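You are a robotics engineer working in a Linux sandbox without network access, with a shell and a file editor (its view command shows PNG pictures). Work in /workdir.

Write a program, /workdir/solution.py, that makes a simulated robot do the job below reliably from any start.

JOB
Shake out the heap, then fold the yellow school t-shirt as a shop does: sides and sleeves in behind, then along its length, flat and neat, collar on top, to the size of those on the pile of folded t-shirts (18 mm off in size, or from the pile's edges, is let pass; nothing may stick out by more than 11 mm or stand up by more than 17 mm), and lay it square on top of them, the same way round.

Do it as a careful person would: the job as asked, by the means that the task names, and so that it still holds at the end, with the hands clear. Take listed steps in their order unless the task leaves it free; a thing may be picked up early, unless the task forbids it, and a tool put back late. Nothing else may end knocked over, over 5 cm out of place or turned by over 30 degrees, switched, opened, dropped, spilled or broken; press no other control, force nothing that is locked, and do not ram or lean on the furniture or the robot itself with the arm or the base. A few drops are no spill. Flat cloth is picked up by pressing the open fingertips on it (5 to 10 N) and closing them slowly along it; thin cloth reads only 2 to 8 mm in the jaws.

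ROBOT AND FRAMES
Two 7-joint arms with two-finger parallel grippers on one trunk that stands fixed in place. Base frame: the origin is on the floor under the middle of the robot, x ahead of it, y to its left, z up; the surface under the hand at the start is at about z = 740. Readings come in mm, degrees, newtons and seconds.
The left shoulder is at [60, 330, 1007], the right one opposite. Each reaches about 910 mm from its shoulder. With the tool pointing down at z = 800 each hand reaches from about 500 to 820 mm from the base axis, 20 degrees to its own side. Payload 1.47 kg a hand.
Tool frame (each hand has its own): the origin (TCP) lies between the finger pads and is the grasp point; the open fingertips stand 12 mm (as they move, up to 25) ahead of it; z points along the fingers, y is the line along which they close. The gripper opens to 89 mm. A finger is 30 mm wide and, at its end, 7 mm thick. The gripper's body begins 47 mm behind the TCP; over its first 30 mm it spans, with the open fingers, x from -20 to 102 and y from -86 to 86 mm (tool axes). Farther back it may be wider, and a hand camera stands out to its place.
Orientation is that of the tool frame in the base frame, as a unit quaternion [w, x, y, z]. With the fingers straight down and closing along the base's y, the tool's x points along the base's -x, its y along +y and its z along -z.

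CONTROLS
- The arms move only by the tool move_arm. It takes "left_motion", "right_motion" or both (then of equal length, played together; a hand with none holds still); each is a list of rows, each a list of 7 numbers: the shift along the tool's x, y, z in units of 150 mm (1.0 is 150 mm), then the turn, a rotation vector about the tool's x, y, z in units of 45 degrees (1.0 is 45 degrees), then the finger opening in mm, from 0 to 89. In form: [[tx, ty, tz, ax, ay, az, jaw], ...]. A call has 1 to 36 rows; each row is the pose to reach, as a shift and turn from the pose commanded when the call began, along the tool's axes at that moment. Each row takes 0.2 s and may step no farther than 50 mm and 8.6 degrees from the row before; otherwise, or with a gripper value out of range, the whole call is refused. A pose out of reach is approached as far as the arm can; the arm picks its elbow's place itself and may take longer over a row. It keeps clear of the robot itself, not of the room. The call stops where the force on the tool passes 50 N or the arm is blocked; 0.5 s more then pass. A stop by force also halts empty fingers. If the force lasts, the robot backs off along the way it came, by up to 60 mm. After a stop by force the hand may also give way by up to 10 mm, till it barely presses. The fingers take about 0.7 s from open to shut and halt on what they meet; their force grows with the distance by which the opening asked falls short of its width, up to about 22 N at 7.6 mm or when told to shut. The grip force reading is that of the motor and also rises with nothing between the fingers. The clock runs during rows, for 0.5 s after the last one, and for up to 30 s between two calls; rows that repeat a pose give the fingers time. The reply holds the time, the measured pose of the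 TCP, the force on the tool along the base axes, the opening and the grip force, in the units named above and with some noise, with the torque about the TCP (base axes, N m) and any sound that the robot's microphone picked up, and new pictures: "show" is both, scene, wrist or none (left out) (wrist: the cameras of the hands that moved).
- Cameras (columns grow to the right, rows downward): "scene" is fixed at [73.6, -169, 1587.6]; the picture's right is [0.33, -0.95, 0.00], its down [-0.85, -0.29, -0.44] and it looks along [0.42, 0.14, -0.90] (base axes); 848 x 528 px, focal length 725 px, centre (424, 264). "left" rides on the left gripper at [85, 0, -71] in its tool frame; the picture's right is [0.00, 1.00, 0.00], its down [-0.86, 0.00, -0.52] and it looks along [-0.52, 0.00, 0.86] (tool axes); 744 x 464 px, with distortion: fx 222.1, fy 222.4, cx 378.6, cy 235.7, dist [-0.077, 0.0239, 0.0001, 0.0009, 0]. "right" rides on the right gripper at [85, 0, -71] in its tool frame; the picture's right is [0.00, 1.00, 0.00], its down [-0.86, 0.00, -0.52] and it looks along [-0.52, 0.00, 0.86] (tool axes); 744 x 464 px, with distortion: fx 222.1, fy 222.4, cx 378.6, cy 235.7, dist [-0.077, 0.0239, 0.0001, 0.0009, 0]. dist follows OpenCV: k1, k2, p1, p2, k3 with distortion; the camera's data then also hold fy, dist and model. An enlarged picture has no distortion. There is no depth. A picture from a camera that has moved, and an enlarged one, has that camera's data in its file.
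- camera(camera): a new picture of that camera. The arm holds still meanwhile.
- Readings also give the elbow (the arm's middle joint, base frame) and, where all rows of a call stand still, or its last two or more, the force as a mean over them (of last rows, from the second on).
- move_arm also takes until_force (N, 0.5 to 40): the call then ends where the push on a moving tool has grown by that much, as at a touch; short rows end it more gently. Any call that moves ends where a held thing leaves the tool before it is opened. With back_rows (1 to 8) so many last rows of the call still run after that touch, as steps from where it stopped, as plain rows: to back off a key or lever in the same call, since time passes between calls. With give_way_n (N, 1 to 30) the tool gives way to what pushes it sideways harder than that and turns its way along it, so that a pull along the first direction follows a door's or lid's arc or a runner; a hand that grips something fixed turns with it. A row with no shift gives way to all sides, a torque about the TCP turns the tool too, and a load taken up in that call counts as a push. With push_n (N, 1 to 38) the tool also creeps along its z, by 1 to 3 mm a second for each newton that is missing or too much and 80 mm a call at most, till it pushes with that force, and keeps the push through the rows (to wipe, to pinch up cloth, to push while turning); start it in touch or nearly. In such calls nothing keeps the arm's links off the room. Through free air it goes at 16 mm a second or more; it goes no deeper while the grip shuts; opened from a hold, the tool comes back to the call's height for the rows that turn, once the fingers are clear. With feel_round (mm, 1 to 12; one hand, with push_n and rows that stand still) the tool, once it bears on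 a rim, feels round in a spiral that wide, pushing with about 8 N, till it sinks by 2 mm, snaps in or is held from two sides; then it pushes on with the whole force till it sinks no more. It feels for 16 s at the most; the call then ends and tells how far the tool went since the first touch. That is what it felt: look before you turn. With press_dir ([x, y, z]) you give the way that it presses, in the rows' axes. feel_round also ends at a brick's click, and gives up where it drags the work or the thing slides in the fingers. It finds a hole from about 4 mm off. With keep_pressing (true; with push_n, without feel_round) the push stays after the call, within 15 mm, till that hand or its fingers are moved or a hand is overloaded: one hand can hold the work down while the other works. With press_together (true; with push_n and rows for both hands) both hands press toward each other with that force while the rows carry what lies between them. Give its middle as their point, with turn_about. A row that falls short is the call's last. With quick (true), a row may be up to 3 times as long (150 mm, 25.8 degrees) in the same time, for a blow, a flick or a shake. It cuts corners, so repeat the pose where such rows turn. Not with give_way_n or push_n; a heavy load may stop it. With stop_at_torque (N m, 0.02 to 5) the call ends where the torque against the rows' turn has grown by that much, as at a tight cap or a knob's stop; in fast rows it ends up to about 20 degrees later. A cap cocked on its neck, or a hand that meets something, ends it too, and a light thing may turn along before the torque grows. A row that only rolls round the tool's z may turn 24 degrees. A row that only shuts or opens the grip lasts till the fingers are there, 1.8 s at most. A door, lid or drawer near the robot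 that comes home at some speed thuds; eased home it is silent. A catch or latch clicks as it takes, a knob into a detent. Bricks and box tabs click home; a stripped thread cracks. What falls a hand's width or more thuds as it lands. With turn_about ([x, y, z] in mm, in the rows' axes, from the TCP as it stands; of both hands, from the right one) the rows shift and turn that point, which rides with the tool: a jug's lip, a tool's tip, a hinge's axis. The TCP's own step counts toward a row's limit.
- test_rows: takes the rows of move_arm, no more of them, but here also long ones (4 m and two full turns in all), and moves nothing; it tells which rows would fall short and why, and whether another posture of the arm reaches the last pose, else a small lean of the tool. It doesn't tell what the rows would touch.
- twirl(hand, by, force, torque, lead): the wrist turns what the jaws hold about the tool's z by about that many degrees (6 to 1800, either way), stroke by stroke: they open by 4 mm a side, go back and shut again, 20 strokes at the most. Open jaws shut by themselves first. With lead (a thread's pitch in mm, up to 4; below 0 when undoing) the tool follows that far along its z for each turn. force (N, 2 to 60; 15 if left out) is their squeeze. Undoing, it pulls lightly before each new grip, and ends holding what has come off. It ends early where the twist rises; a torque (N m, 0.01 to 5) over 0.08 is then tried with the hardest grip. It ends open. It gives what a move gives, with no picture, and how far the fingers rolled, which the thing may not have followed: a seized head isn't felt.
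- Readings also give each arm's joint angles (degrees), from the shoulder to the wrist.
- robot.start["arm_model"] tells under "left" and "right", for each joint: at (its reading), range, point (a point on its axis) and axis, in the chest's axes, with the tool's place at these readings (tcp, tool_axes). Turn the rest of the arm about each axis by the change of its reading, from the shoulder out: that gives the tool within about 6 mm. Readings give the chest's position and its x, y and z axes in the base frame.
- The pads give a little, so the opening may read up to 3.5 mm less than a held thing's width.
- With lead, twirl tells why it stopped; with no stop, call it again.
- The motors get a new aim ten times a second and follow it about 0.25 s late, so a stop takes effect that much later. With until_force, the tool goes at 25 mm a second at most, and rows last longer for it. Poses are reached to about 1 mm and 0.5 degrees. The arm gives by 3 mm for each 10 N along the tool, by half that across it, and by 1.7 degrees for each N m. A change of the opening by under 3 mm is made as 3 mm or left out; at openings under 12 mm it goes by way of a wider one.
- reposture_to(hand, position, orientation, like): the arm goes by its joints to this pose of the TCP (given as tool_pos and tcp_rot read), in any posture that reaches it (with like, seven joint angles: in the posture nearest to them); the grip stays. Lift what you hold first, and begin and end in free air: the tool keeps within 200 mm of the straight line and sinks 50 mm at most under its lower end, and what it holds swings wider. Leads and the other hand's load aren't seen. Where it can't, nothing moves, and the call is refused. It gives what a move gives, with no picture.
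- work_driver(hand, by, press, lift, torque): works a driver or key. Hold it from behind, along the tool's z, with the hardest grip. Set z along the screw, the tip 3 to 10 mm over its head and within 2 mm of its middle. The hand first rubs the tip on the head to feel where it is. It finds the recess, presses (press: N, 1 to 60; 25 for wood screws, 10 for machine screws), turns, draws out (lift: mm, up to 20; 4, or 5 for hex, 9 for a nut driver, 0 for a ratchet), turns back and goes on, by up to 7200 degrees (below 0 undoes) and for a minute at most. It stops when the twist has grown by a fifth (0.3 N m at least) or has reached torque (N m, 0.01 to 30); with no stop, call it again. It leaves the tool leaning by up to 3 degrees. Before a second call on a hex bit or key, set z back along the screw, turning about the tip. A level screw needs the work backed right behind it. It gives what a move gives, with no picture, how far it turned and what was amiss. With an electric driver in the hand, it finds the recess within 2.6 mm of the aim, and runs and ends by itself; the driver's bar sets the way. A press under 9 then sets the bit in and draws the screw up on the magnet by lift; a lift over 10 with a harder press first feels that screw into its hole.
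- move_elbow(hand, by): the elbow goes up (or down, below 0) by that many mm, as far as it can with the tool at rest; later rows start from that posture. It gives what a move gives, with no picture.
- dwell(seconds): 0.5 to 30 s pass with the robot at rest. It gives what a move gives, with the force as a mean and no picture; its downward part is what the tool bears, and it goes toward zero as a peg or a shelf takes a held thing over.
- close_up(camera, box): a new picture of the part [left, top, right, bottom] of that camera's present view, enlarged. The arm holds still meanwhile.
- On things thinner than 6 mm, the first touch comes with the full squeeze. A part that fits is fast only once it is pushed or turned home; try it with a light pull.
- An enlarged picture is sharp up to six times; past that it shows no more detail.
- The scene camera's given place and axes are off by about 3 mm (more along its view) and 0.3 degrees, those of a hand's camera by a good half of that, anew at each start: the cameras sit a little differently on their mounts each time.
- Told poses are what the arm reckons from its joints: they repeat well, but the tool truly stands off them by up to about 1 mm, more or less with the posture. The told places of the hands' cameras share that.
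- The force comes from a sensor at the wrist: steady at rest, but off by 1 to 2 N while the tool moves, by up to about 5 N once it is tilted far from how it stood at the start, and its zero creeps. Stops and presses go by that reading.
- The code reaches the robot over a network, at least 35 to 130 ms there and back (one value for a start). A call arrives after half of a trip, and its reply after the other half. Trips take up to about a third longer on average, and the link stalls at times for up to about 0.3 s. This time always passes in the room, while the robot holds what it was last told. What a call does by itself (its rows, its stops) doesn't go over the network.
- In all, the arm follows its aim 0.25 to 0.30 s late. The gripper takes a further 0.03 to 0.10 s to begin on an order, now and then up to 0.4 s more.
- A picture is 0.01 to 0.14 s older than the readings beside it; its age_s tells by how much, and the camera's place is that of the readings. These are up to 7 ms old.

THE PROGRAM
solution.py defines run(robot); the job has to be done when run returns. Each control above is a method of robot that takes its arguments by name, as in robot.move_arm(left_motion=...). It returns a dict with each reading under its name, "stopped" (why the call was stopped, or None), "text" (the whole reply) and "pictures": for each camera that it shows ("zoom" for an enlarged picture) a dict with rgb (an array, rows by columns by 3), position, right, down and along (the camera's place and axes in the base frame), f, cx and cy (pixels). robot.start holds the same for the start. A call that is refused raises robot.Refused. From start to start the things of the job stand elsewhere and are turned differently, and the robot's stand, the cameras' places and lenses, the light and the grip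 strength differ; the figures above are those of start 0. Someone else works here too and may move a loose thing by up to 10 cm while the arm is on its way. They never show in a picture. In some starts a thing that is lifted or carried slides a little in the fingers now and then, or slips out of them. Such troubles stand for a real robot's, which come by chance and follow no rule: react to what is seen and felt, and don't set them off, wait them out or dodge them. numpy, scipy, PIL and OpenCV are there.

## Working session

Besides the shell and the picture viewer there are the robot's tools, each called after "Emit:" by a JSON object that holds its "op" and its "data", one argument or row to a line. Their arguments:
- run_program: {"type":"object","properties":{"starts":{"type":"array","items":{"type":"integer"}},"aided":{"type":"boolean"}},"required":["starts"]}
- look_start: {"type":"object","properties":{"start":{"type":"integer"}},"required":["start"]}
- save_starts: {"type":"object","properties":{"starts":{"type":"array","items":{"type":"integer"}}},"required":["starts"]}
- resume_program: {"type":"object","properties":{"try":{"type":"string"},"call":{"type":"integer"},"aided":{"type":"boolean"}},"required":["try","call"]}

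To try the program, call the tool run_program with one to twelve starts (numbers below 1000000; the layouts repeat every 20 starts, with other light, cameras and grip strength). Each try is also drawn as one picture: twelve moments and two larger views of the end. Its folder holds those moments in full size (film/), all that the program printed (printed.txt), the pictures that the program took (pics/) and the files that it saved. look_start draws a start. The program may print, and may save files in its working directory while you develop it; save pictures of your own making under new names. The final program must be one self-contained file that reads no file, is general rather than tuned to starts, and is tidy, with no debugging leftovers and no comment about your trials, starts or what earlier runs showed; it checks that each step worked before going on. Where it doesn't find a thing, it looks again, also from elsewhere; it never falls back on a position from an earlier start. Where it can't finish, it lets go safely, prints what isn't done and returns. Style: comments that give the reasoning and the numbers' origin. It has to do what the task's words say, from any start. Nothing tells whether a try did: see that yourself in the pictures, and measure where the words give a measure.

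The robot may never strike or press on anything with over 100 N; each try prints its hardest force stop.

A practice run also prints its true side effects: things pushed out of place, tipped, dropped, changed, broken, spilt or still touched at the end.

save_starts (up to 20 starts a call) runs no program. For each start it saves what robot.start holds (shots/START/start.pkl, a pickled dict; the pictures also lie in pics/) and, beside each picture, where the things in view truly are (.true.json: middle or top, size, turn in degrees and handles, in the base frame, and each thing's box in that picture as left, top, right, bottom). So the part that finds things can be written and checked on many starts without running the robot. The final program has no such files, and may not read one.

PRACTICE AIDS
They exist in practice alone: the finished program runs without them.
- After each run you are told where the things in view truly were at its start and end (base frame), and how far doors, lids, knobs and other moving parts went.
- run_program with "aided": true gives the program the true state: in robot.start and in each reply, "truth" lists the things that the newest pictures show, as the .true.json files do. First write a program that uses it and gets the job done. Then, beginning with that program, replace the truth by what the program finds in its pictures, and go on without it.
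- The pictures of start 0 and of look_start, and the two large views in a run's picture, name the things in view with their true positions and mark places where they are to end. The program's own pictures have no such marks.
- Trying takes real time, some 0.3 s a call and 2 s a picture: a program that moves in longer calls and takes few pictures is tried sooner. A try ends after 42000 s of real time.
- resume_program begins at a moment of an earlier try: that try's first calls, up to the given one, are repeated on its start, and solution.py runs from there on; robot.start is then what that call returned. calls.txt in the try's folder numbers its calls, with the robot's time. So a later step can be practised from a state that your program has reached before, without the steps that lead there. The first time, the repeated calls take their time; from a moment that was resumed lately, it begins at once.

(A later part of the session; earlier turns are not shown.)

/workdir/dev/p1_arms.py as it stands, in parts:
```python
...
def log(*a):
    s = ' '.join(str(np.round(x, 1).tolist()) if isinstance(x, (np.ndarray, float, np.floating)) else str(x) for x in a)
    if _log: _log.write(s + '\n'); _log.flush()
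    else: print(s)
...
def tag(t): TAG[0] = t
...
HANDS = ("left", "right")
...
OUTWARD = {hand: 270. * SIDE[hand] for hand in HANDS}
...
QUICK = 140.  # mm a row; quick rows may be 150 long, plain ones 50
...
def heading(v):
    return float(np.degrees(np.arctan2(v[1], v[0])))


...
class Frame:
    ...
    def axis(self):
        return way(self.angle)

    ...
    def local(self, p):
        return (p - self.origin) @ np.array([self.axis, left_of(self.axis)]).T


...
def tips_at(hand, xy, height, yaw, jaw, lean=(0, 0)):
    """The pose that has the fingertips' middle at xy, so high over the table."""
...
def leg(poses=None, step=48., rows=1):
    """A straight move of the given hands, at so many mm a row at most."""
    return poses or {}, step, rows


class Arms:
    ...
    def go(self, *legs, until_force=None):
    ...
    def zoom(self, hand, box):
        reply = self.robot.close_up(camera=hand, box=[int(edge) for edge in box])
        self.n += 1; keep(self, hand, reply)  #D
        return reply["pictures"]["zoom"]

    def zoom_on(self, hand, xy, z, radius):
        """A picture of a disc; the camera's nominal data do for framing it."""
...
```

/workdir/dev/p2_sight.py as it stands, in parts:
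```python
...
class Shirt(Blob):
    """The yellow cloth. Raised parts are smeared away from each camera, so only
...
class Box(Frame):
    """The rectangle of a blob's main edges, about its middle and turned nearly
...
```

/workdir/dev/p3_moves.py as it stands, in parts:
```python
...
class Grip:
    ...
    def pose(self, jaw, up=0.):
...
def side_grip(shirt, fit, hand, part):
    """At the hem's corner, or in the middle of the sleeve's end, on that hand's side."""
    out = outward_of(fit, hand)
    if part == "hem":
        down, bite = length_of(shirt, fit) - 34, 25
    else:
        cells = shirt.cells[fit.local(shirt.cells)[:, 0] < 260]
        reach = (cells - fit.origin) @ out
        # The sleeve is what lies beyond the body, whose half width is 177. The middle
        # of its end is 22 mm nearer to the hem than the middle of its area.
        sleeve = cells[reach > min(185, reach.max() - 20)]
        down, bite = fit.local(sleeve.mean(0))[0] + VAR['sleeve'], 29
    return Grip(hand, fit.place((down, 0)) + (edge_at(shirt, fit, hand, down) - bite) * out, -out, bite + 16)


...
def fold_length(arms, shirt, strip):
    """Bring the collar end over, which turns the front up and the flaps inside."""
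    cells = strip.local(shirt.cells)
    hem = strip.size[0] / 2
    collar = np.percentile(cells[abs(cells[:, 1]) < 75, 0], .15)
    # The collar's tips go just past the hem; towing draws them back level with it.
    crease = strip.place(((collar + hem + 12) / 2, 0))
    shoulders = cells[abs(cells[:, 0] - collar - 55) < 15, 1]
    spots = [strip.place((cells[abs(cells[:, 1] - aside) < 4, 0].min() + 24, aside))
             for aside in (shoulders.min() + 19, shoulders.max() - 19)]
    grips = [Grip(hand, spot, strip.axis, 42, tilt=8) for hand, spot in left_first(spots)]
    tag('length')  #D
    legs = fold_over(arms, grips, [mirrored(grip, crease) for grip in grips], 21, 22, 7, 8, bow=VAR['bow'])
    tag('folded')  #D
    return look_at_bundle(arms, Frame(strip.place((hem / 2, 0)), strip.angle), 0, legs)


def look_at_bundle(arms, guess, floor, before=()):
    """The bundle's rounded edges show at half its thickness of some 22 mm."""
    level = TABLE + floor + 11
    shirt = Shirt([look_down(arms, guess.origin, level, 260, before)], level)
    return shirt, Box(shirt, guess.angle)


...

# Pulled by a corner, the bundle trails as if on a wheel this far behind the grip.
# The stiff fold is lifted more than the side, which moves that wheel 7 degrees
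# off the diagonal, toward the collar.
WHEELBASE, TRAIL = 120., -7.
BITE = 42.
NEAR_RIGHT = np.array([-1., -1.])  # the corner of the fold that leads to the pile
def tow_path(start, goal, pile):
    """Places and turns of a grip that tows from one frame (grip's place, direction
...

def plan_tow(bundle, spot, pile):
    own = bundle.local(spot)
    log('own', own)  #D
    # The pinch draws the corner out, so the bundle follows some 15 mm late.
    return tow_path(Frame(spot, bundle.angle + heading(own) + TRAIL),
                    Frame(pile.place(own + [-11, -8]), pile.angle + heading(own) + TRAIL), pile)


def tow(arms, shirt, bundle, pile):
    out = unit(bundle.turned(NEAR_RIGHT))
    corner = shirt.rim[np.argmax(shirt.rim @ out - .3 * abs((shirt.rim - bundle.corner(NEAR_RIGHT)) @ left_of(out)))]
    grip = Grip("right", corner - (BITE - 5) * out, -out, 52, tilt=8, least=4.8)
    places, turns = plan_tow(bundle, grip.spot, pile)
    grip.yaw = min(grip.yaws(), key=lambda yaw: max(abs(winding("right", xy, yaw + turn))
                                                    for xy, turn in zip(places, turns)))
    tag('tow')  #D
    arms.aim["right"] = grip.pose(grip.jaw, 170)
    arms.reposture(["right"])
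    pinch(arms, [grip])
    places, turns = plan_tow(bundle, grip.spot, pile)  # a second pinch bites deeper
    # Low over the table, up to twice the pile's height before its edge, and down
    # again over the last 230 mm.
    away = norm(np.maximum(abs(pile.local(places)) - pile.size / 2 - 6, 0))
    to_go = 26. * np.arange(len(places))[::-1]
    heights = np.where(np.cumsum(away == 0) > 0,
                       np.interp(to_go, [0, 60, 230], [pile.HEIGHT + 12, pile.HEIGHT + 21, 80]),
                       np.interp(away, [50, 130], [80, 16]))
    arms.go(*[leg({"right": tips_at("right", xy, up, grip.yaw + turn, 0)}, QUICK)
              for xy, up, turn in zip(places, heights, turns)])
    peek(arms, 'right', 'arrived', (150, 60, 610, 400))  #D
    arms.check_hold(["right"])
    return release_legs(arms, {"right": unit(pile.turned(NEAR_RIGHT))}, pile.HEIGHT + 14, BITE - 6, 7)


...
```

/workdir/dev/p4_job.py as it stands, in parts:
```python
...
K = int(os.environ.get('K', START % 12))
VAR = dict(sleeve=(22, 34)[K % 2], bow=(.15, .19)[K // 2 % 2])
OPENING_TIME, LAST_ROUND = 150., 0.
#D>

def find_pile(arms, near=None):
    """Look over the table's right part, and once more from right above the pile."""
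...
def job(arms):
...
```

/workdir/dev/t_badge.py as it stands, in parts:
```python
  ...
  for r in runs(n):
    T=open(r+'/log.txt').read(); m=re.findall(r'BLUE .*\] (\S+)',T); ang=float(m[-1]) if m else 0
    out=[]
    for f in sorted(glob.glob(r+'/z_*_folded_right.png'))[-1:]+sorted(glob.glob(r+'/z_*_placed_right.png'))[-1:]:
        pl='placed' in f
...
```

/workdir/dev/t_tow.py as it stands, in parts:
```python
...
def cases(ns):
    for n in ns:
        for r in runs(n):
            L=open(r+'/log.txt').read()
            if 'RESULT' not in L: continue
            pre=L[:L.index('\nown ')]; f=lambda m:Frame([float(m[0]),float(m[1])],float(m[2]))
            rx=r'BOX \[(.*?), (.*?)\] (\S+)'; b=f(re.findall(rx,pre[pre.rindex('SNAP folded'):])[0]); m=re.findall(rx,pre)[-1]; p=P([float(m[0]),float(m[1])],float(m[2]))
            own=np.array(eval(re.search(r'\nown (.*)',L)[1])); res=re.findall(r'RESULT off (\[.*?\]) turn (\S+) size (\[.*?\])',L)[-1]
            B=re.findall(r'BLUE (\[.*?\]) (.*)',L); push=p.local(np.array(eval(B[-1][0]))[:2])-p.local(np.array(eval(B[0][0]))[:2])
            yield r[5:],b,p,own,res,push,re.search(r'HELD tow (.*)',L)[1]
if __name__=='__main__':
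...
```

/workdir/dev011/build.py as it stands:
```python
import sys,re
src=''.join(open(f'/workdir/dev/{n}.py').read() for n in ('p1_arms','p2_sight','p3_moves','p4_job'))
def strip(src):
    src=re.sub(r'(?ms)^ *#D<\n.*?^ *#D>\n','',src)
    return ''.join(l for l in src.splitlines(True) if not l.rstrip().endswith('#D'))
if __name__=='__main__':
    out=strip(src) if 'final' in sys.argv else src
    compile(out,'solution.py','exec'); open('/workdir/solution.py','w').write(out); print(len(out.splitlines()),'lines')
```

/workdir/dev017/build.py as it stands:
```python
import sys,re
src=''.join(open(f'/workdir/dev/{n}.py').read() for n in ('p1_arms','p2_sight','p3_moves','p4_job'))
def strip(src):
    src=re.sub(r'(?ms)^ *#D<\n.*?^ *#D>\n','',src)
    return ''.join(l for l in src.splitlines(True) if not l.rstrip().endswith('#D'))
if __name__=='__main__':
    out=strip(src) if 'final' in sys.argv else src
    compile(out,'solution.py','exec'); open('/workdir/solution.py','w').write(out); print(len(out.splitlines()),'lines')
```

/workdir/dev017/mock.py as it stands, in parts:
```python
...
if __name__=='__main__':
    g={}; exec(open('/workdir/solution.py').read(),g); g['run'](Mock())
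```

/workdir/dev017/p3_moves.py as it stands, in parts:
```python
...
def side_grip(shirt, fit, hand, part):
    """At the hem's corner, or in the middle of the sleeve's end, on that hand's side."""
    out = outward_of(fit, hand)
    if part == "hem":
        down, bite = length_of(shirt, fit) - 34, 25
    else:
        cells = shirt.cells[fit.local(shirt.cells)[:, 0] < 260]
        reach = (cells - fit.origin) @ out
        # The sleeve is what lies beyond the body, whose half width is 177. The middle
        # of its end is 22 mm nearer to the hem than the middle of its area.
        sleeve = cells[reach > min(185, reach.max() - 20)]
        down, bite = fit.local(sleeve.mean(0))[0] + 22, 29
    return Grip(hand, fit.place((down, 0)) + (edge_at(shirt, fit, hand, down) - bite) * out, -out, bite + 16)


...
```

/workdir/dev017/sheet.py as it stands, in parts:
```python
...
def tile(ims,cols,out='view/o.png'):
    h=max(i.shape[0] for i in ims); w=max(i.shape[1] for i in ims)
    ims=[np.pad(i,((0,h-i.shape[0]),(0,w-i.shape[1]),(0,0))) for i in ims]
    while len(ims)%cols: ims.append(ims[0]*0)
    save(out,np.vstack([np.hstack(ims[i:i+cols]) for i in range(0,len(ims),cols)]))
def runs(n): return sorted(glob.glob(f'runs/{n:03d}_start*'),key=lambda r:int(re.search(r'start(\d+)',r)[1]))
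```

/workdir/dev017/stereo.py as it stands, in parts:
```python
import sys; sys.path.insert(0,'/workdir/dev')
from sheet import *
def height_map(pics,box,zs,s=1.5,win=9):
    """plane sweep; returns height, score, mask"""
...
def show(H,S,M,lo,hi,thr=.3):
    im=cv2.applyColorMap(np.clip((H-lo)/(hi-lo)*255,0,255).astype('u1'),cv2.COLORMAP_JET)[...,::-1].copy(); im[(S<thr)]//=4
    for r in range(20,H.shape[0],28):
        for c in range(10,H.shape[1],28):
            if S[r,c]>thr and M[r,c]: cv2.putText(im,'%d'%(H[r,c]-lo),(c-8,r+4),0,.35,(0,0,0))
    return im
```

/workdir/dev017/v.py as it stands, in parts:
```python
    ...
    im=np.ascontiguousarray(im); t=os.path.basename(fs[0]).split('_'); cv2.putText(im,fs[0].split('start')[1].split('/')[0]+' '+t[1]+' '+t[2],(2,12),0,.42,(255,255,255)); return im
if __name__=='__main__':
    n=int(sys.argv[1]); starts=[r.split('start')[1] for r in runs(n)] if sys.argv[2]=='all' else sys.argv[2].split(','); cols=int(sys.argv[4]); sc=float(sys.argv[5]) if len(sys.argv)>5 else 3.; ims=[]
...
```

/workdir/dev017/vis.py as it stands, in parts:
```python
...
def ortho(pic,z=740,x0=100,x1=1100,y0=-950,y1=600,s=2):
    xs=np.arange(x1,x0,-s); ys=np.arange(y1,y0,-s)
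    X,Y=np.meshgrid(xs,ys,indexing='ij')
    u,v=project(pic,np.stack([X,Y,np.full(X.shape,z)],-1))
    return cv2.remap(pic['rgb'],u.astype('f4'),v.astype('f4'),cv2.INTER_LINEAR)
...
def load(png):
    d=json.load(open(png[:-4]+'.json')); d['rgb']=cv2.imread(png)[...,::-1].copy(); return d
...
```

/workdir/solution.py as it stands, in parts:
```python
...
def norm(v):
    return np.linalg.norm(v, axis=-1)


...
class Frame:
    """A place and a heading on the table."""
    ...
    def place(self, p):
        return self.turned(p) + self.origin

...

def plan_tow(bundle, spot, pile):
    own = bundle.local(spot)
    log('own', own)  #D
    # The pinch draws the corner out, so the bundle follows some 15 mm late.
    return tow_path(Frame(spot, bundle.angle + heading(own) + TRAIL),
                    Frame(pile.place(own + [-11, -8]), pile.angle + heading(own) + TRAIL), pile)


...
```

```bash
cd /workdir; cat > dev/t_st.py <<'E'
import sys; sys.path.insert(0,'/workdir/dev')
from stereo import *
ims=[]
for r in runs(int(sys.argv[1])):
    fs=sorted(glob.glob(r+'/z_*_placed_right.png'))[-1:]+sorted(glob.glob(r+'/z_*_stereo_right.png'))[-1:]
    if len(fs)<2: continue
    T=open(r+'/log.txt').read(); m=re.findall(r'BLUE \[(\S+), (\S+),',T)[0]; x,y=map(float,m); top=re.findall(r'SNAP placed .* top (\S+)',T)[-1]
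    box=(x-175,x+175,y-175,y+175); P=[load(f) for f in fs]
    H,S,M=height_map(P,box,list(np.arange(784,824,1.)),s=1.1,win=6)
    a=show(H,S*M,M,781,821); b=np.ascontiguousarray(ortho(P[0],802,*box,s=1.1)); cv2.putText(b,r[-2:]+' top '+str(float(top)-781),(2,14),0,.5,(255,255,255)); ims+=[b,a]
tile(ims,4 if len(ims)<9 else 6)
E
python dev/t_st.py 21 && ls -la view/o.png
```

```text
-rw-r--r-- 1 agent agent 2147019 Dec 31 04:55 view/o.png
```

View /workdir/view/o.png

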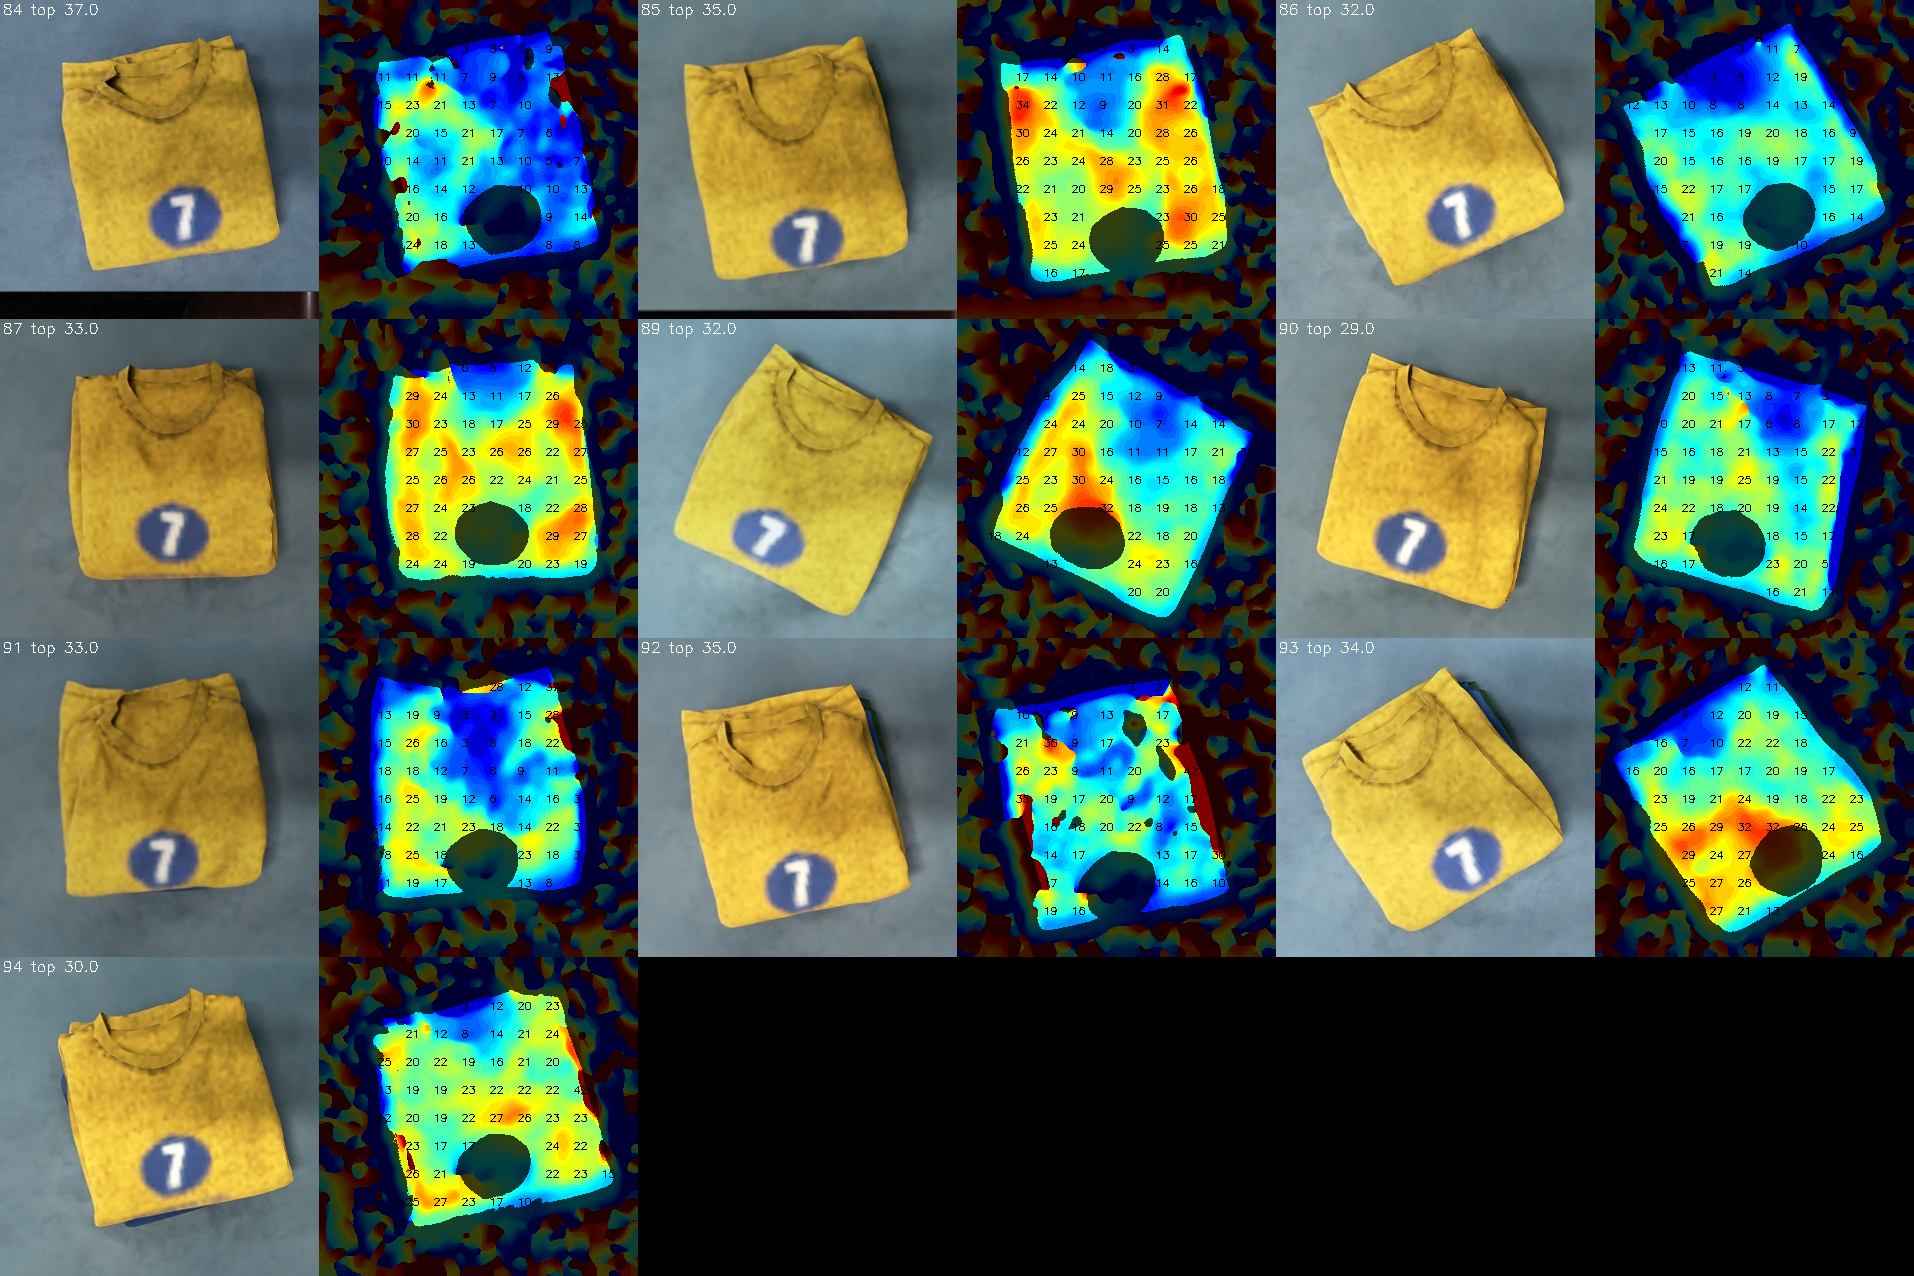

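```bash
cd /workdir; cat > dev/t_tow3.py <<'E'
import sys; sys.path.insert(0,'/workdir/dev')
from v import *
from scipy.optimize import least_squares
import pickle
def data(ns):
    D=[]
    for n in ns:
        for r in runs(n):
            L=open(r+'/log.txt').read()
            if 'RESULT' not in L: continue
            g={}; exec(open(r+'/solution.py').read(),g); g['log']=lambda *a:None; Frame=g['Frame']
            class P(Frame):
                size=np.array([226.,202.]); covers=g['Pile'].covers
            L=L[:L.index('\n',L.index('RESULT'))+1]
            pre=L[:L.rindex('\nown ')]; rx=r'BOX \[(.*?), (.*?)\] (\S+) size \[(.*?), (.*?)\]'
            mb=list(map(float,re.findall(rx,pre[pre.rindex('SNAP folded'):])[0])); m=list(map(float,re.findall(rx,pre)[-1]))
            b=Frame(mb[:2],mb[2]); p=P(m[:2],m[2]); p.size=np.array(m[3:]); p.origin=p.place((3,2)) if n>=21 else p.origin
            own=np.array(eval(re.findall(r'\nown (.*)',L)[-1])); mf=list(map(float,re.findall(rx,L[L.rindex('SNAP placed'):])[0]))
            B=re.findall(r'BLUE (\[.*?\]) (.*)',L); tp=Frame(eval(B[-1][0])[:2],float(B[-1][1])); push=np.linalg.norm(tp.origin-eval(B[0][0])[:2])
            pl,tu=g['plan_tow'](b,b.place(own),p)
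            D.append(dict(name=r[5:],b=(b.origin,b.angle),bs=np.array(mb[3:]),own=own,path=np.vstack([b.place(own),pl]),turns=np.r_[0,tu],fin=(np.array(mf[:2]),mf[2]),fs=np.array(mf[3:]),p=(p.origin,p.angle),tp=(tp.origin,tp.angle),push=push,held=re.findall(r'HELD tow (.*)',L)))
    return D
wrap=lambda a:(a+180)%360-180
def sim(d,W,T,k=0.):
    h0=np.degrees(np.arctan2(*d['own'][::-1])); a=a0=np.radians(d['b'][1]+h0+T)
    for i in range(len(d['path'])-1):
        s=(d['path'][i+1]-d['path'][i])/10
        for j in range(10):
            ya=a0+np.radians(d['turns'][i]+(d['turns'][i+1]-d['turns'][i])*(j+.5)/10)
            a+=(np.cos(a)*s[1]-np.sin(a)*s[0])/W+k*(ya-a)*np.linalg.norm(s)/100
    return np.degrees(a)-h0-T
if __name__=='__main__':
    D=data([int(a) for a in sys.argv[1:]]); pickle.dump(D,open('dev/tows.pkl','wb'))
    for k in (0,.3,1):
        f=lambda x:[wrap(d['fin'][1]-sim(d,*x,k)) for d in D]
        r=least_squares(f,[130,0]); print('k',k,r.x.round(1),np.round(r.fun,1),'rms',np.std(r.fun).round(2))
    for d in D:
        R=lambda a:np.array([[np.cos(np.radians(a)),np.sin(np.radians(a))],[-np.sin(np.radians(a)),np.cos(np.radians(a))]])
        own2=R(d['fin'][1])@(d['path'][-1]-d['fin'][0])
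        print(d['name'],'I ' if abs(d['b'][1])>90 else 'II','own',d['own'].round(),'lag',(own2-d['own']).round(),'dsize',(d['fs']-d['bs']).round(),'turn',round(wrap(d['fin'][1]-d['p'][1]),1),'true pile in est',(R(d['p'][1])@(d['tp'][0]-d['p'][0])).round(),round(d['tp'][1]-d['p'][1],1),'push',round(d['push']),d['held'])
E
python dev/t_tow3.py 19 20 21
```

```text
k 0 [ 82.1 -12.5] [-1.6  2.9 -3.2  1.3  0.8 -1.4 -0.6 -0.1  0.6  2.1  4.6 -5.5] rms 2.61
k 0.3 [ 78.5 -12.5] [-0.6  3.1 -3.3  1.2  0.9 -1.6 -1.2 -0.4  0.4  2.   4.9 -5.5] rms 2.66
k 1 [ 67.3 -12. ] [ 1.   3.3 -3.7  1.2  1.  -1.7 -2.  -0.8  0.3  1.9  5.2 -5.7] rms 2.88
019_start72 I  own [-92. -89.] lag [-13. -11.] dsize [  4. -17.] turn 4.6 true pile in est [-1. -1.] 1.6 push 4 ['[4.5]']
020_start72 I  own [-92. -89.] lag [-13.  -9.] dsize [  6. -11.] turn 3.2 true pile in est [2. 2.] 0.5 push 0 ['[6.5]']
021_start84 II own [-86. -82.] lag [-7. -8.] dsize [ 4. -1.] turn -4.3 true pile in est [-2.  2.] 1.1 push 0 ['[6.3]']
021_start85 I  own [-89. -82.] lag [-13. -13.] dsize [-1. -5.] turn 0.5 true pile in est [1. 1.] 1.2 push 0 ['[3.6]', '[5.2]']
021_start86 I  own [-81. -81.] lag [-15.  -7.] dsize [ 7. -1.] turn 0.3 true pile in est [ 2. -1.] 0.7 push 0 ['[7.2]']
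021_start87 I  own [-91. -87.] lag [-11.  -3.] dsize [-1. -3.] turn -2.5 true pile in est [-2.  3.] 1.0 push 0 ['[6.5]']
021_start89 I  own [-81. -87.] lag [-7. -8.] dsize [ 9. -1.] turn -2.3 true pile in est [-1.  3.] 0.9 push 1 ['[4.4]', '[6.4]']
021_start90 I  own [-93. -85.] lag [ -5. -12.] dsize [-3.  1.] turn -1.6 true pile in est [-0. -2.] 0.8 push 1 ['[6.5]']
021_start91 I  own [-83. -80.] lag [-20. -12.] dsize [-5. -5.] turn -0.5 true pile in est [-4.  1.] 1.2 push 1 ['[4.7]', '[5.3]']
021_start92 I  own [-87. -81.] lag [-10. -15.] dsize [ 2. -3.] turn 1.2 true pile in est [ 2. -0.] 0.7 push 0 ['[4.8]', '[7.2]']
021_start93 I  own [-86. -78.] lag [-20. -12.] dsize [ 9. -1.] turn 4.7 true pile in est [1. 1.] 1.6 push 0 ['[6.5]']
021_start94 II own [-88. -84.] lag [-9. -6.] dsize [-6.  5.] turn -6.6 true pile in est [1. 1.] 1.1 push 0 ['[6.7]']
```

```bash
cd /workdir; python dev/t_tow3.py 17 19 20 21 | cut -c1-170 | grep -E "^017"; cat > dev/t_tow4.py <<'E'
import sys; sys.path.insert(0,'/workdir/dev')
from t_tow3 import *
D=pickle.load(open('dev/tows.pkl','rb'))
for sel in ('021','021 019 020','all'):
  E=[d for d in D if d['push']<8 and (sel=='all' or d['name'][:3] in sel)]
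  print(sel,[d['name'][-2:] for d in E])
  for k in (0,.5):
    f=lambda x:[wrap(d['fin'][1]-sim(d,x[0],x[1] if abs(d['b'][1])>90 else x[2],k)) for d in E]
    r=least_squares(f,[130,0,0]); print(' k',k,r.x.round(1),np.round(r.fun,1),'rms',np.std(r.fun).round(2))
  for W in (90,100,120):
    f=lambda x:[wrap(d['fin'][1]-sim(d,W,x[0] if abs(d['b'][1])>90 else x[1])) for d in E]
    r=least_squares(f,[0,0]); print(' W',W,r.x.round(1),np.round(r.fun,1),'rms',np.std(r.fun).round(2))
E
python dev/t_tow4.py; python dev/t_tow.py 21 | cut -c1-140
```

```text
017_start72 I  own [-87. -88.] lag [ -9. -16.] dsize [-4. -2.] turn 1.5 true pile in est [-8. -9.] 2.6 push 15 ['[5.2]']
017_start73 I  own [-86. -90.] lag [-3. -2.] dsize [ -4. -19.] turn 2.3 true pile in est [-32. -33.] 2.3 push 52 ['[6.7]']
017_start74 II own [-86. -94.] lag [-16.  -5.] dsize [2. 3.] turn 3.7 true pile in est [ 1. -2.] 1.2 push 9 ['[6.1]']
017_start75 I  own [-89. -85.] lag [-16. -18.] dsize [-2. -2.] turn 5.7 true pile in est [-6. -7.] 1.8 push 12 ['[4.3]']
017_start76 I  own [-80. -89.] lag [-22.  -7.] dsize [-7.  5.] turn 4.9 true pile in est [-4.  1.] 0.4 push 4 ['[6.4]']
017_start77 II own [-88. -88.] lag [-7. -7.] dsize [-1.  1.] turn -1.0 true pile in est [2. 1.] 0.5 push 1 ['[5.3]']
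017_start78 II own [-95. -90.] lag [-8. -5.] dsize [-3.  5.] turn 1.7 true pile in est [3. 1.] 1.1 push 1 ['[6.4]']
017_start79 I  own [-89. -84.] lag [-10. -13.] dsize [ 3. -4.] turn 1.4 true pile in est [-1.  1.] 1.8 push 4 ['[7.1]']
017_start80 I  own [-85. -86.] lag [-13.  -9.] dsize [ 2. -0.] turn -1.5 true pile in est [1. 3.] 1.2 push 2 ['[6.5]']
017_start81 I  own [-89. -86.] lag [-22. -24.] dsize [-8. -0.] turn -1.7 true pile in est [-3. -3.] 1.5 push 10 ['[1.9]']
017_start82 I  own [-87. -84.] lag [ -5. -12.] dsize [ -4. -26.] turn 3.8 true pile in est [-17. -13.] 2.2 push 27 ['[6.1]']
017_start83 II own [-91. -83.] lag [-17.  -6.] dsize [-2.  0.] turn 0.5 true pile in est [2. 0.] 0.3 push 1 ['[6.8]']
021 ['84', '85', '86', '87', '89', '90', '91', '92', '93', '94']
 k 0 [ 74.1 -14.4  -9.3] [ 1.1  0.4 -0.1 -2.3 -1.6 -1.  -0.3  1.2  3.7 -1.1] rms 1.61
 k 0.5 [ 78.  -13.2  -5.8] [ 1.1  0.5  0.2 -2.3 -2.2 -1.3 -0.4  1.2  4.3 -1.1] rms 1.87
 W 90 [-12.3  -6.9] [ 1.2  0.4 -0.  -2.3 -1.5 -1.1 -0.4  1.1  3.8 -1.2] rms 1.67
 W 100 [-10.9  -5.4] [ 1.2  0.4  0.  -2.4 -1.6 -1.2 -0.4  1.2  4.1 -1.2] rms 1.76
 W 120 [-7.7 -2.4] [ 1.3  0.5  0.3 -2.5 -2.2 -1.6 -0.5  1.2  4.7 -1.3] rms 2.01
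021 019 020 ['72', '72', '84', '85', '86', '87', '89', '90', '91', '92', '93', '94']
 k 0 [ 93.3 -11.9  -6.4] [-1.   1.9  1.2  0.3 -0.1 -2.5 -1.6 -1.3 -0.5  1.   3.8 -1.2] rms 1.67
 k 0.5 [ 83.6 -13.   -5.1] [-0.3  2.2  1.1  0.2 -0.  -2.6 -2.4 -1.5 -0.6  1.   4.1 -1.1] rms 1.84
 W 90 [-12.4  -6.9] [-1.4  1.9  1.2  0.3 -0.1 -2.4 -1.6 -1.2 -0.4  1.1  3.8 -1.2] rms 1.68
 W 100 [-11.1  -5.4] [-0.1  1.8  1.2  0.2 -0.2 -2.6 -1.8 -1.5 -0.6  0.9  3.9 -1.2] rms 1.7
 W 120 [-8.3 -2.4] [ 2.4  1.7  1.3  0.  -0.2 -3.  -2.7 -2.1 -1.   0.7  4.2 -1.3] rms 2.06
all ['76', '77', '78', '79', '80', '83', '72', '72', '84', '85', '86', '87', '89', '90', '91', '92', '93', '94']
 k 0 [108.5  -9.5  -6.3] [ 2.   0.2  2.3 -1.6 -4.8  2.   1.4  2.2 -1.   0.6  0.2 -2.3 -1.7 -1.3
 -0.3  1.3  4.4 -3.5] rms 2.24
 k 0.5 [ 97.1 -10.9  -6.4] [ 1.8  0.3  2.1 -1.7 -4.7  2.1  1.4  2.6 -1.1  0.6  0.3 -2.3 -2.  -1.3
 -0.3  1.3  4.5 -3.4] rms 2.27
 W 90 [-11.4  -8.6] [ 0.3  0.1  1.1 -3.3 -6.7  2.1 -0.5  2.9 -0.5  1.3  0.9 -1.4 -0.6 -0.2
  0.5  2.   4.7 -2.8] rms 2.47
 W 100 [-10.4  -7.4] [ 1.2  0.2  1.8 -2.3 -5.7  2.1  0.5  2.5 -0.8  0.9  0.5 -1.9 -1.2 -0.8
  0.1  1.6  4.5 -3.2] rms 2.28
 W 120 [-8.1 -4.9] [ 2.8  0.3  2.9 -0.7 -3.6  1.8  2.5  1.8 -1.2  0.1 -0.1 -2.8 -2.5 -1.9
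 -0.8  0.8  4.3 -3.7] rms 2.31
021_start84 II 14 enter [90. 90.] rel [42. 45.  9.] push [0. 0.] res [2.5, -6.9] -4.3 [235.5, 218.9] [6.3] 50 460 800 steer 42 stretch 0 ent
021_start85 I  11 enter [108.  95.] rel [38. 31. 10.] push [0. 0.] res [1.1, 6.3] 0.5 [241.0, 222.2] [3.6] 26 460 800 steer 67 stretch 0 ent
021_start86 I  27 enter [103.  90.] rel [34. 28. 10.] push [0. 0.] res [3.4, -0.8] 0.4 [231.8, 220.9] [7.2] 26 460 800 steer 62 stretch 0 en
021_start87 I  7 enter [112.  99.] rel [47. 35. 10.] push [0. 0.] res [3.4, -9.2] -2.5 [233.5, 222.8] [6.5] 26 620 800 steer 51 stretch 0 en
021_start89 I  -24 enter [111.  96.] rel [61. 43.  8.] push [-1. -0.] res [0.1, -3.2] -2.3 [235.3, 226.6] [4.4] 42 800 800 steer 49 stretch 
021_start90 I  -12 enter [106.  69.] rel [50. 34. 10.] push [-1. -0.] res [-3.4, 1.3] -1.6 [236.5, 225.0] [6.5] 26 800 800 steer 54 stretch 
021_start91 I  6 enter [105.  79.] rel [42. 31. 10.] push [-1. -1.] res [9.4, 2.7] -0.6 [231.1, 221.4] [4.7] 26 460 800 steer 62 stretch 0 e
021_start92 I  12 enter [111.  98.] rel [41. 32. 10.] push [0. 0.] res [-3.2, 9.3] 1.2 [242.6, 216.0] [4.8] 26 460 800 steer 64 stretch 0 en
021_start93 I  30 enter [100.  77.] rel [25. 23. 10.] push [0. 0.] res [0.8, 12.8] 4.7 [238.6, 219.6] [6.5] 26 620 80 steer 71 stretch 0 ent
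021_start94 II 21 enter [101.  94.] rel [48. 40. 10.] push [0. 0.] res [7.9, -13.6] -6.6 [226.8, 226.3] [6.7] 26 800 460 steer 44 stretch 0 
```

```bash
cd /workdir; tail -45 runs/020_start72/solution.py; grep -E "^SNAP|#[0-9]+ " runs/020_start72/log.txt | sed -E 's/own .* neck//' | cut -c1-130 | tail -22
```

```text
    raise Setback("the pile was not found")


def stack(arms, shirt, bundle, pile):
    legs = tow(arms, shirt, bundle, pile)
    for attempt in range(2):
        tag('placed')  #D
        shirt, bundle = look_at_bundle(arms, pile, pile.HEIGHT, legs)
        pile.follow(shirt.pictures[0])
        cells = pile.local(shirt.cells) - CENTRE
        log('RESULT off', pile.local(bundle.origin) - CENTRE, 'turn', wrap(bundle.angle - pile.angle), 'size', bundle.size, 'bulge', bundle.bulge, 'extent', cells.min(0), cells.max(0))  #D
        print('off', (pile.local(bundle.origin) - CENTRE).round(), 'turn', round(wrap(bundle.angle - pile.angle)), 'size', bundle.size.round(), 'bulge', round(bundle.bulge))  #D
#D<
        if attempt: break
        tag('stereo'); arms.go(leg({'right': pose('right', pile.origin + [130, 35], 1100, -270, 89)}, QUICK)); arms.zoom_on('right', pile.origin, 790, 260)
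        legs = []
        for p in ((60, 85), (-65, 85), (-65, -85), (60, -85)):
            at = lambda up: leg({'right': tips_at('right', bundle.place(p), pile.HEIGHT + up, pile.angle - 270, 60)}, QUICK if up > 50 else 20)
            legs += [at(65), at(8), leg(), at(65)]
#D>


def job(arms):
    if arms.clock > 40: return experiment(arms)  #D
    arms.reposture()
    pile = find_pile(arms)
    shirt, fit = open_up(arms, pile, OPENING_TIME)
    shirt, strip = fold_sides(arms, shirt, fit, pile.size[1])
    shirt, bundle = fold_length(arms, shirt, strip)
    pile = find_pile(arms, pile.origin)
    stack(arms, shirt, bundle, pile)


def run(robot):
    arms = Arms(robot)
    log('VAR', VAR)  #D
    try:
        job(arms)
    except Setback as why:
        print("Not done:", why)
        let_go(arms)
#D<
    except Exception as e:
        print('failed', repr(e)[:200]); log(traceback.format_exc())
#D>
SNAP sleeves n 1  [693.0, 31.0, 742.0] open 0.6 top 767.0 mid [468.0, 37.0, 747.0] corners [[674.0, 132.0, 750.0], [213.0, 134.0, 
  #3 rows 5 t 148.7 dt 3.2 real 28 gap 53 
  #4 rows 7 t 151.1 dt 2.4 real 59 gap 53 
  #5 rows 8 t 154.2 dt 3.1 real 77 gap 53 
SNAP length n 6  [248.0, 41.0, 770.0] open 0.3 top 780.0 mid [341.0, 39.0, 752.0] corners [[444.0, 156.0, 752.0], [210.0, 140.0, 7
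  #8 rows 9 t 158.3 dt 4.1 real 65 gap 53 
SNAP folded n 9  [214.0, 41.0, 760.0] open 0.3 top 776.0 mid [342.0, 39.0, 752.0] corners [[445.0, 156.0, 750.0], [209.0, 139.0, 7
  #10 rows 4 t 160.8 dt 2.5 real 9 gap 375 
SNAP pile n 11  [214.0, 41.0, 760.0] open 0.3 top 776.0 mid [342.0, 39.0, 752.0] corners [[445.0, 156.0, 750.0], [209.0, 139.0, 74
  #12 reposture t 166.1
  #13 rows 3 t 167.5 dt 1.4 real 16 gap 210 
  #14 rows 7 t 170.0 dt 2.5 real 88 gap 231 
  #15 rows 31 t 176.9 dt 6.9 real 243 gap 268 
SNAP arrived n 16  [508.0, -416.0, 788.0] open 0.3 top 815.0 mid [387.0, -446.0, 792.0] corners [[489.0, -301.0, 782.0], [261.0, -
  #17 rows 8 t 179.6 dt 2.7 real 46 gap 509 
SNAP placed n 18  [508.0, -416.0, 788.0] open 0.3 top 814.0 mid [387.0, -445.0, 792.0] corners [[489.0, -301.0, 782.0], [261.0, -3
  #19 rows 1 t 180.9 dt 1.3 real 3 gap 528 
SNAP stereo n 20  [508.0, -416.0, 788.0] open 0.3 top 814.0 mid [387.0, -445.0, 792.0] corners [[489.0, -301.0, 782.0], [261.0, -3
  #21 rows 28 t 187.7 dt 6.8 real 112 gap 520 
SNAP placed n 22  [507.0, -416.0, 788.0] open 0.3 top 813.0 mid [386.0, -445.0, 791.0] corners [[488.0, -301.0, 781.0], [260.0, -3
```

```bash
cd /workdir; grep -n -A12 "^def experiment" runs/020_start72/solution.py; cp -r dev dev021
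```

```text
1212:def experiment(arms):
1213-    arms.exact = True; tag('sleeves')
1214-    shirt = Shirt([arms.zoom(h, [170, 0, 590, 265]) for h in HANDS])
1215-    shirt, bundle = fold_length(arms, shirt, Box(shirt, 180))
1216-    print(VAR, bundle.size.round(), round(bundle.bulge))
1217-    stack(arms, shirt, bundle, find_pile(arms))
1218-#D>
1219-
1220-
1221-def find_pile(arms, near=None, before=()):
1222-    """Look over the table's right part, and once more from right above the pile."""
1223-    places = [(450, -470), (680, -470), (450, -250), (450, -620)]
1224-    for place in ([] if near is None else [near]) + places:
```

```bash
cd /workdir; python - <<'E'
p='dev/p3_moves.py'; s=open(p).read()
old=s[s.index("# Pulled by a corner, the bundle trails"):s.index("BITE = 42.")]
s=s.replace(old,'''# Pulled by a corner, the bundle trails as if on a wheel this far behind the grip.
WHEELBASE = 95.
''')
old=s[s.index("def plan_tow("):s.index("def tow(arms")]
s=s.replace(old,'''def plan_tow(bundle, spot, pile):
    own = bundle.local(spot)
    log('own', own)  #D
    # The stiff fold is lifted more than the side, which moves the wheel 6 degrees off
    # the diagonal, toward the collar; 12 degrees where the bundle has to turn round.
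    trail = heading(own) - (6.3 if bundle.axis[0] > 0 else 11.7)
    # The pinch draws the corner out, so the bundle follows some 15 mm late.
    return tow_path(Frame(spot, bundle.angle + trail),
                    Frame(pile.place(own + [-12, -9]), pile.angle + trail), pile)


''')
s=s.replace("fit.local(sleeve.mean(0))[0] + VAR['sleeve'], 29","fit.local(sleeve.mean(0))[0] + 22, 29").replace("bow=VAR['bow'])","bow=.15)")
open(p,'w').write(s)
p='dev/p4_job.py'; s=open(p).read()
s=s.replace('''VAR = dict(sleeve=(22, 34)[K % 2], bow=(.15, .19)[K // 2 % 2])
OPENING_TIME, LAST_ROUND = 150., 0.
''','''VAR = dict()
def experiment(arms):
    arms.exact = True; tag('sleeves')
    shirt = Shirt([arms.zoom(h, [170, 0, 590, 265]) for h in HANDS])
    shirt, bundle = fold_length(arms, shirt, Box(shirt, 180))
    pile = find_pile(arms)
    def look(legs):
        tag('placed'); s, b = look_at_bundle(arms, pile, pile.HEIGHT, legs)
        log('RESULT off', pile.local(b.origin), 'turn', wrap(b.angle - pile.angle), 'size', b.size, 'bulge', b.bulge)
        tag('stereo'); arms.go(leg({'right': pose('right', pile.origin + [130, 35], 1100, -270, 89)}, QUICK)); arms.zoom_on('right', pile.origin, 790, 260)
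    def pats(spots, h, jaw, hold):
        legs = []
        for i, spot in enumerate(spots):
            over, on = ({"right": tips_at("right", pile.place(spot), pile.HEIGHT + up, pile.angle + OUTWARD["right"], jaw)} for up in (48, h))
            legs += [leg(over, QUICK), leg(on, 48, 2), leg(rows=hold)]
            if i in (1, 4): arms.go(*legs); legs = []
            legs += [leg(over, QUICK)]
        return legs
    look(tow(arms, shirt, bundle, pile))
    grid = [(-75, -82), (0, -82), (75, -82), (75, -41), (0, -30), (-75, 0), (0, 30), (75, 41), (75, 82), (0, 82), (-75, 82)]
    look(pats(grid, 9, 32, 1))
    look(pats(grid, 4, 32, 1))
''')
s=s.replace("def job(arms):\n","def job(arms):\n    if arms.clock > 40: return experiment(arms)  #D\n")
open(p,'w').write(s)
E
python dev/build.py; python dev/t_tow2.py | cut -c1-150
```

```text
1347 lines
0 [ 505. -482.] 33 | sw 26 steer 58 str 0 entry 29 run 816 | sw 50 steer 39 str 0 entry 47 run 679
1 [ 400. -466.] 19 | sw 26 steer 64 str 0 entry 34 run 800 | sw 50 steer 37 str 0 entry 45 run 664
2 [ 401. -440.] -5 | sw 26 steer 48 str 0 entry 49 run 851 | sw 26 steer 31 str 0 entry 50 run 595
3 [ 472. -432.] 3 | sw 34 steer 44 str 0 entry 49 run 840 | sw 42 steer 40 str 0 entry 50 run 580
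4 [ 375. -449.] 15 | sw 26 steer 64 str 0 entry 35 run 791 | sw 50 steer 39 str 0 entry 44 run 654
5 [ 394. -408.] 12 | sw 26 steer 59 str 0 entry 39 run 761 | sw 50 steer 44 str 0 entry 47 run 606
6 [ 515. -426.] 28 | sw 26 steer 53 str 0 entry 35 run 765 | sw 26 steer 41 str 0 entry 47 run 593
7 [ 515. -463.] 8 | sw 34 steer 43 str 0 entry 49 run 863 | sw 34 steer 42 str 0 entry 50 run 615
8 [ 455. -431.] 21 | sw 26 steer 57 str 0 entry 36 run 770 | sw 50 steer 43 str 0 entry 51 run 623
9 [ 431. -466.] -23 | sw 34 steer 40 str 0 entry 61 run 960 | sw 34 steer 43 str 0 entry 61 run 696
10 [ 409. -531.] -11 | sw 26 steer 46 str 0 entry 52 run 975 | sw 42 steer 37 str 0 entry 51 run 709
11 [ 419. -447.] 7 | sw 26 steer 55 str 0 entry 45 run 821 | sw 26 steer 41 str 0 entry 50 run 610
12 [ 412. -448.] 13 | sw 26 steer 59 str 0 entry 39 run 794 | sw 50 steer 34 str 0 entry 50 run 632
13 [ 423. -424.] 32 | sw 26 steer 65 str 0 entry 23 run 755 | sw 50 steer 44 str 0 entry 40 run 687
14 [ 501. -429.] 22 | sw 26 steer 52 str 0 entry 39 run 775 | sw 50 steer 35 str 0 entry 50 run 597
15 [ 422. -434.] -4 | sw 26 steer 46 str 0 entry 50 run 847 | sw 42 steer 37 str 0 entry 50 run 590
16 [ 451. -461.] -26 | sw 42 steer 42 str 0 entry 64 run 955 | sw 34 steer 46 str 0 entry 64 run 710
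17 [ 485. -431.] 7 | sw 34 steer 49 str 0 entry 50 run 807 | sw 50 steer 37 str 0 entry 50 run 576
18 [ 370. -532.] 0 | sw 26 steer 56 str 0 entry 43 run 916 | sw 50 steer 31 str 0 entry 50 run 698
19 [ 423. -438.] -17 | sw 26 steer 41 str 0 entry 58 run 916 | sw 34 steer 48 str 0 entry 53 run 642
0.048323869705200195
```

Emit:
{"op": "resume_program", "data": {
  "try": "017_start72",
  "call": 69,
  "aided": true
}}

```text
start 72: the program ran to its end; ended at 214 s after 34 calls; force stops 0; side effects: none; picture: runs/022_start72/film.png
truly, at the start (base frame, mm): yellow school t-shirt middle [420.0, -82.0, 777.0], its own corners (two of the hem, then the upper outer ends) [[432.0, -150.0, 742.0], [402.0, -105.0, 742.0], [410.0, 28.0, 741.0], [483.0, -96.0, 745.0]], the middle of its top edge [427.0, -48.0, 798.0], 16% lying open; folded blue t-shirt middle [412.0, -448.0, 771.0], turned -77.0 degrees; folded green t-shirt middle [419.0, -452.0, 750.0], turned -79.0 degrees
truly, at the end (base frame, mm): yellow school t-shirt middle [408.0, -449.0, 791.0], its own corners (two of the hem, then the upper outer ends) [[528.0, -393.0, 779.0], [531.0, -469.0, 793.0], [397.0, -421.0, 791.0], [382.0, -461.0, 788.0]], the middle of its top edge [530.0, -433.0, 790.0], 30% lying open; folded blue t-shirt middle [412.0, -448.0, 771.0], turned -77.0 degrees; folded green t-shirt middle [419.0, -452.0, 750.0], turned -79.0 degrees
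Done: the shirt lies folded on the pile.
```

```bash
cd /workdir; grep -E "^(SNAP|RESULT|HELD|TOW)|F \[" runs/022_start72/log.txt | sed -E 's/own .* neck//; s/corners.*//' | cut -c1-150 | tail -36; cat > dev/t_st2.py <<'E'
import sys; sys.path.insert(0,'/workdir/dev')
from stereo import *
ims=[]
r=runs(int(sys.argv[1]))[0]
T=open(r+'/log.txt').read(); x,y=map(float,re.findall(r'BLUE \[(\S+), (\S+),',T)[0]); tops=re.findall(r'SNAP placed .* top (\S+)',T)
for fs,top in zip(zip(sorted(glob.glob(r+'/z_*_placed_right.png')),sorted(glob.glob(r+'/z_*_stereo_right.png'))),tops):
    box=(x-165,x+165,y-165,y+165); P=[load(f) for f in fs]
    H,S,M=height_map(P,box,list(np.arange(784,824,1.)),s=.8,win=5)
    a=show(H,S*M,M,781,821); b=np.ascontiguousarray(ortho(P[0],802,*box,s=.8)); cv2.putText(b,'top '+str(float(top)-781),(2,14),0,.5,(255,255,255)); ims+=[np.vstack([b,a])]
tile(ims,len(ims))
E
python dev/t_st2.py 22
```

```text
SNAP folded n 9  [210.0, 41.0, 763.0] open 0.3 top 781.0 mid [336.0, 36.0, 752.0] 
      left [480.0, 450.0, 1120.0, 270.0, 0.0, -12.0, 89.0] off [0.3, 1.3, 0.6] open 88.8 F [-0.4, 0.4, 0.0]
      right [450.0, -460.0, 1100.0, -270.0, 0.0, 0.0, 89.0] off [-0.3, 0.4, 0.2] open 88.8 F [0.6, 0.7, -0.2]
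SNAP pile n 11  [210.0, 41.0, 763.0] open 0.3 top 781.0 mid [336.0, 36.0, 752.0] 
TOW 26 460 800 steer 55 stretch 0 entry 42 run 796
      right [441.1, 141.1, 772.7, -47.9, -5.9, -5.4, 52.0] off [0.1, 0.2, 1.5] open 52.0 F [0.0, -0.1, 0.3]
      right [422.0, 123.9, 770.9, -47.9, -5.9, -5.4, 0.0] off [1.4, 1.1, 2.7] open 4.0 F [1.2, 1.0, 3.8]
HELD tow [4.0]
      right [436.6, 137.1, 772.3, -47.9, -5.9, -5.4, 52.0] off [0.3, -0.7, -0.0] open 52.5 F [-0.3, 0.2, -0.4]
      right [417.6, 119.8, 770.5, -47.9, -5.9, -5.4, 0.0] off [2.0, 1.3, 2.7] open 6.0 F [0.7, 1.0, 3.4]
HELD tow [6.0]
TOW 26 620 620 steer 53 stretch 0 entry 42 run 804
      right [336.9, -559.8, 817.6, -212.8, 0.0, 0.0, 0.0] off [1.3, 0.7, 0.9] open 4.8 F [1.7, 1.3, 2.5]
SNAP arrived n 18  [531.0, -434.0, 790.0] open 0.3 top 811.0 mid [408.0, -450.0, 792.0] 
      left [480.0, 450.0, 1120.0, 270.0, 0.0, -12.0, 89.0] off [0.3, -1.1, 0.1] open 88.8 F [-0.1, -0.4, 0.5]
      right [413.4, -437.9, 1100.0, -270.0, 0.0, 0.0, 89.0] off [0.2, -0.5, 0.0] open 88.8 F [-0.1, -0.2, -0.6]
SNAP placed n 20  [531.0, -434.0, 790.0] open 0.3 top 811.0 mid [409.0, -449.0, 792.0] 
RESULT off [8.1, 1.3] turn -2.7 size [232.6, 221.2] bulge 8.4
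      right [543.4, -412.9, 1100.0, -270.0, 0.0, 0.0, 89.0] off [-0.6, -2.7, 2.2] open 88.8 F [0.2, -0.5, 1.1]
SNAP stereo n 22  [531.0, -434.0, 790.0] open 0.3 top 811.0 mid [409.0, -449.0, 792.0] 
      right [430.8, -528.1, 814.8, -257.8, 0.0, 0.0, 32.0] off [0.9, 0.3, 1.8] open 31.5 F [-0.7, 1.0, 4.2]
      right [419.8, -477.3, 814.8, -257.8, 0.0, 0.0, 32.0] off [0.0, -0.8, 1.4] open 31.5 F [-0.6, -0.4, 3.2]
      left [480.0, 450.0, 1120.0, 270.0, 0.0, -12.0, 89.0] off [-0.2, 0.2, -0.1] open 88.8 F [0.1, -0.3, 0.6]
      right [413.4, -437.9, 1100.0, -270.0, 0.0, 0.0, 89.0] off [0.1, 0.0, -0.2] open 88.8 F [-0.1, 0.2, -0.4]
SNAP placed n 26  [531.0, -434.0, 790.0] open 0.3 top 809.0 mid [408.0, -449.0, 791.0] 
RESULT off [7.4, 1.5] turn -2.7 size [233.3, 222.1] bulge 6.9
      right [543.4, -412.9, 1100.0, -270.0, 0.0, 0.0, 89.0] off [-1.1, -2.3, 2.2] open 88.8 F [-0.3, -0.9, 0.7]
SNAP stereo n 28  [531.0, -434.0, 790.0] open 0.3 top 809.0 mid [408.0, -449.0, 791.0] 
      right [430.8, -528.1, 809.8, -257.8, 0.0, 0.0, 32.0] off [1.7, -0.0, 5.3] open 32.8 F [-2.9, 1.7, 12.7]
      right [419.8, -477.3, 809.8, -257.8, 0.0, 0.0, 32.0] off [0.7, -0.2, 4.5] open 32.5 F [-3.4, 0.8, 11.1]
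      left [480.0, 450.0, 1120.0, 270.0, 0.0, -12.0, 89.0] off [0.2, 0.1, -0.3] open 88.8 F [-0.2, -0.3, 0.7]
      right [413.4, -437.9, 1100.0, -270.0, 0.0, 0.0, 89.0] off [0.3, 0.3, -0.1] open 88.8 F [-0.5, -0.2, -0.3]
SNAP placed n 32  [530.0, -433.0, 790.0] open 0.3 top 809.0 mid [408.0, -449.0, 791.0] 
RESULT off [7.1, 2.2] turn -2.1 size [233.6, 222.8] bulge 7.8
      right [543.4, -412.9, 1100.0, -270.0, 0.0, 0.0, 89.0] off [-0.0, -0.3, 0.0] open 88.8 F [-0.1, 0.1, -0.2]
SNAP stereo n 34  [530.0, -433.0, 790.0] open 0.3 top 809.0 mid [408.0, -449.0, 791.0] 
```

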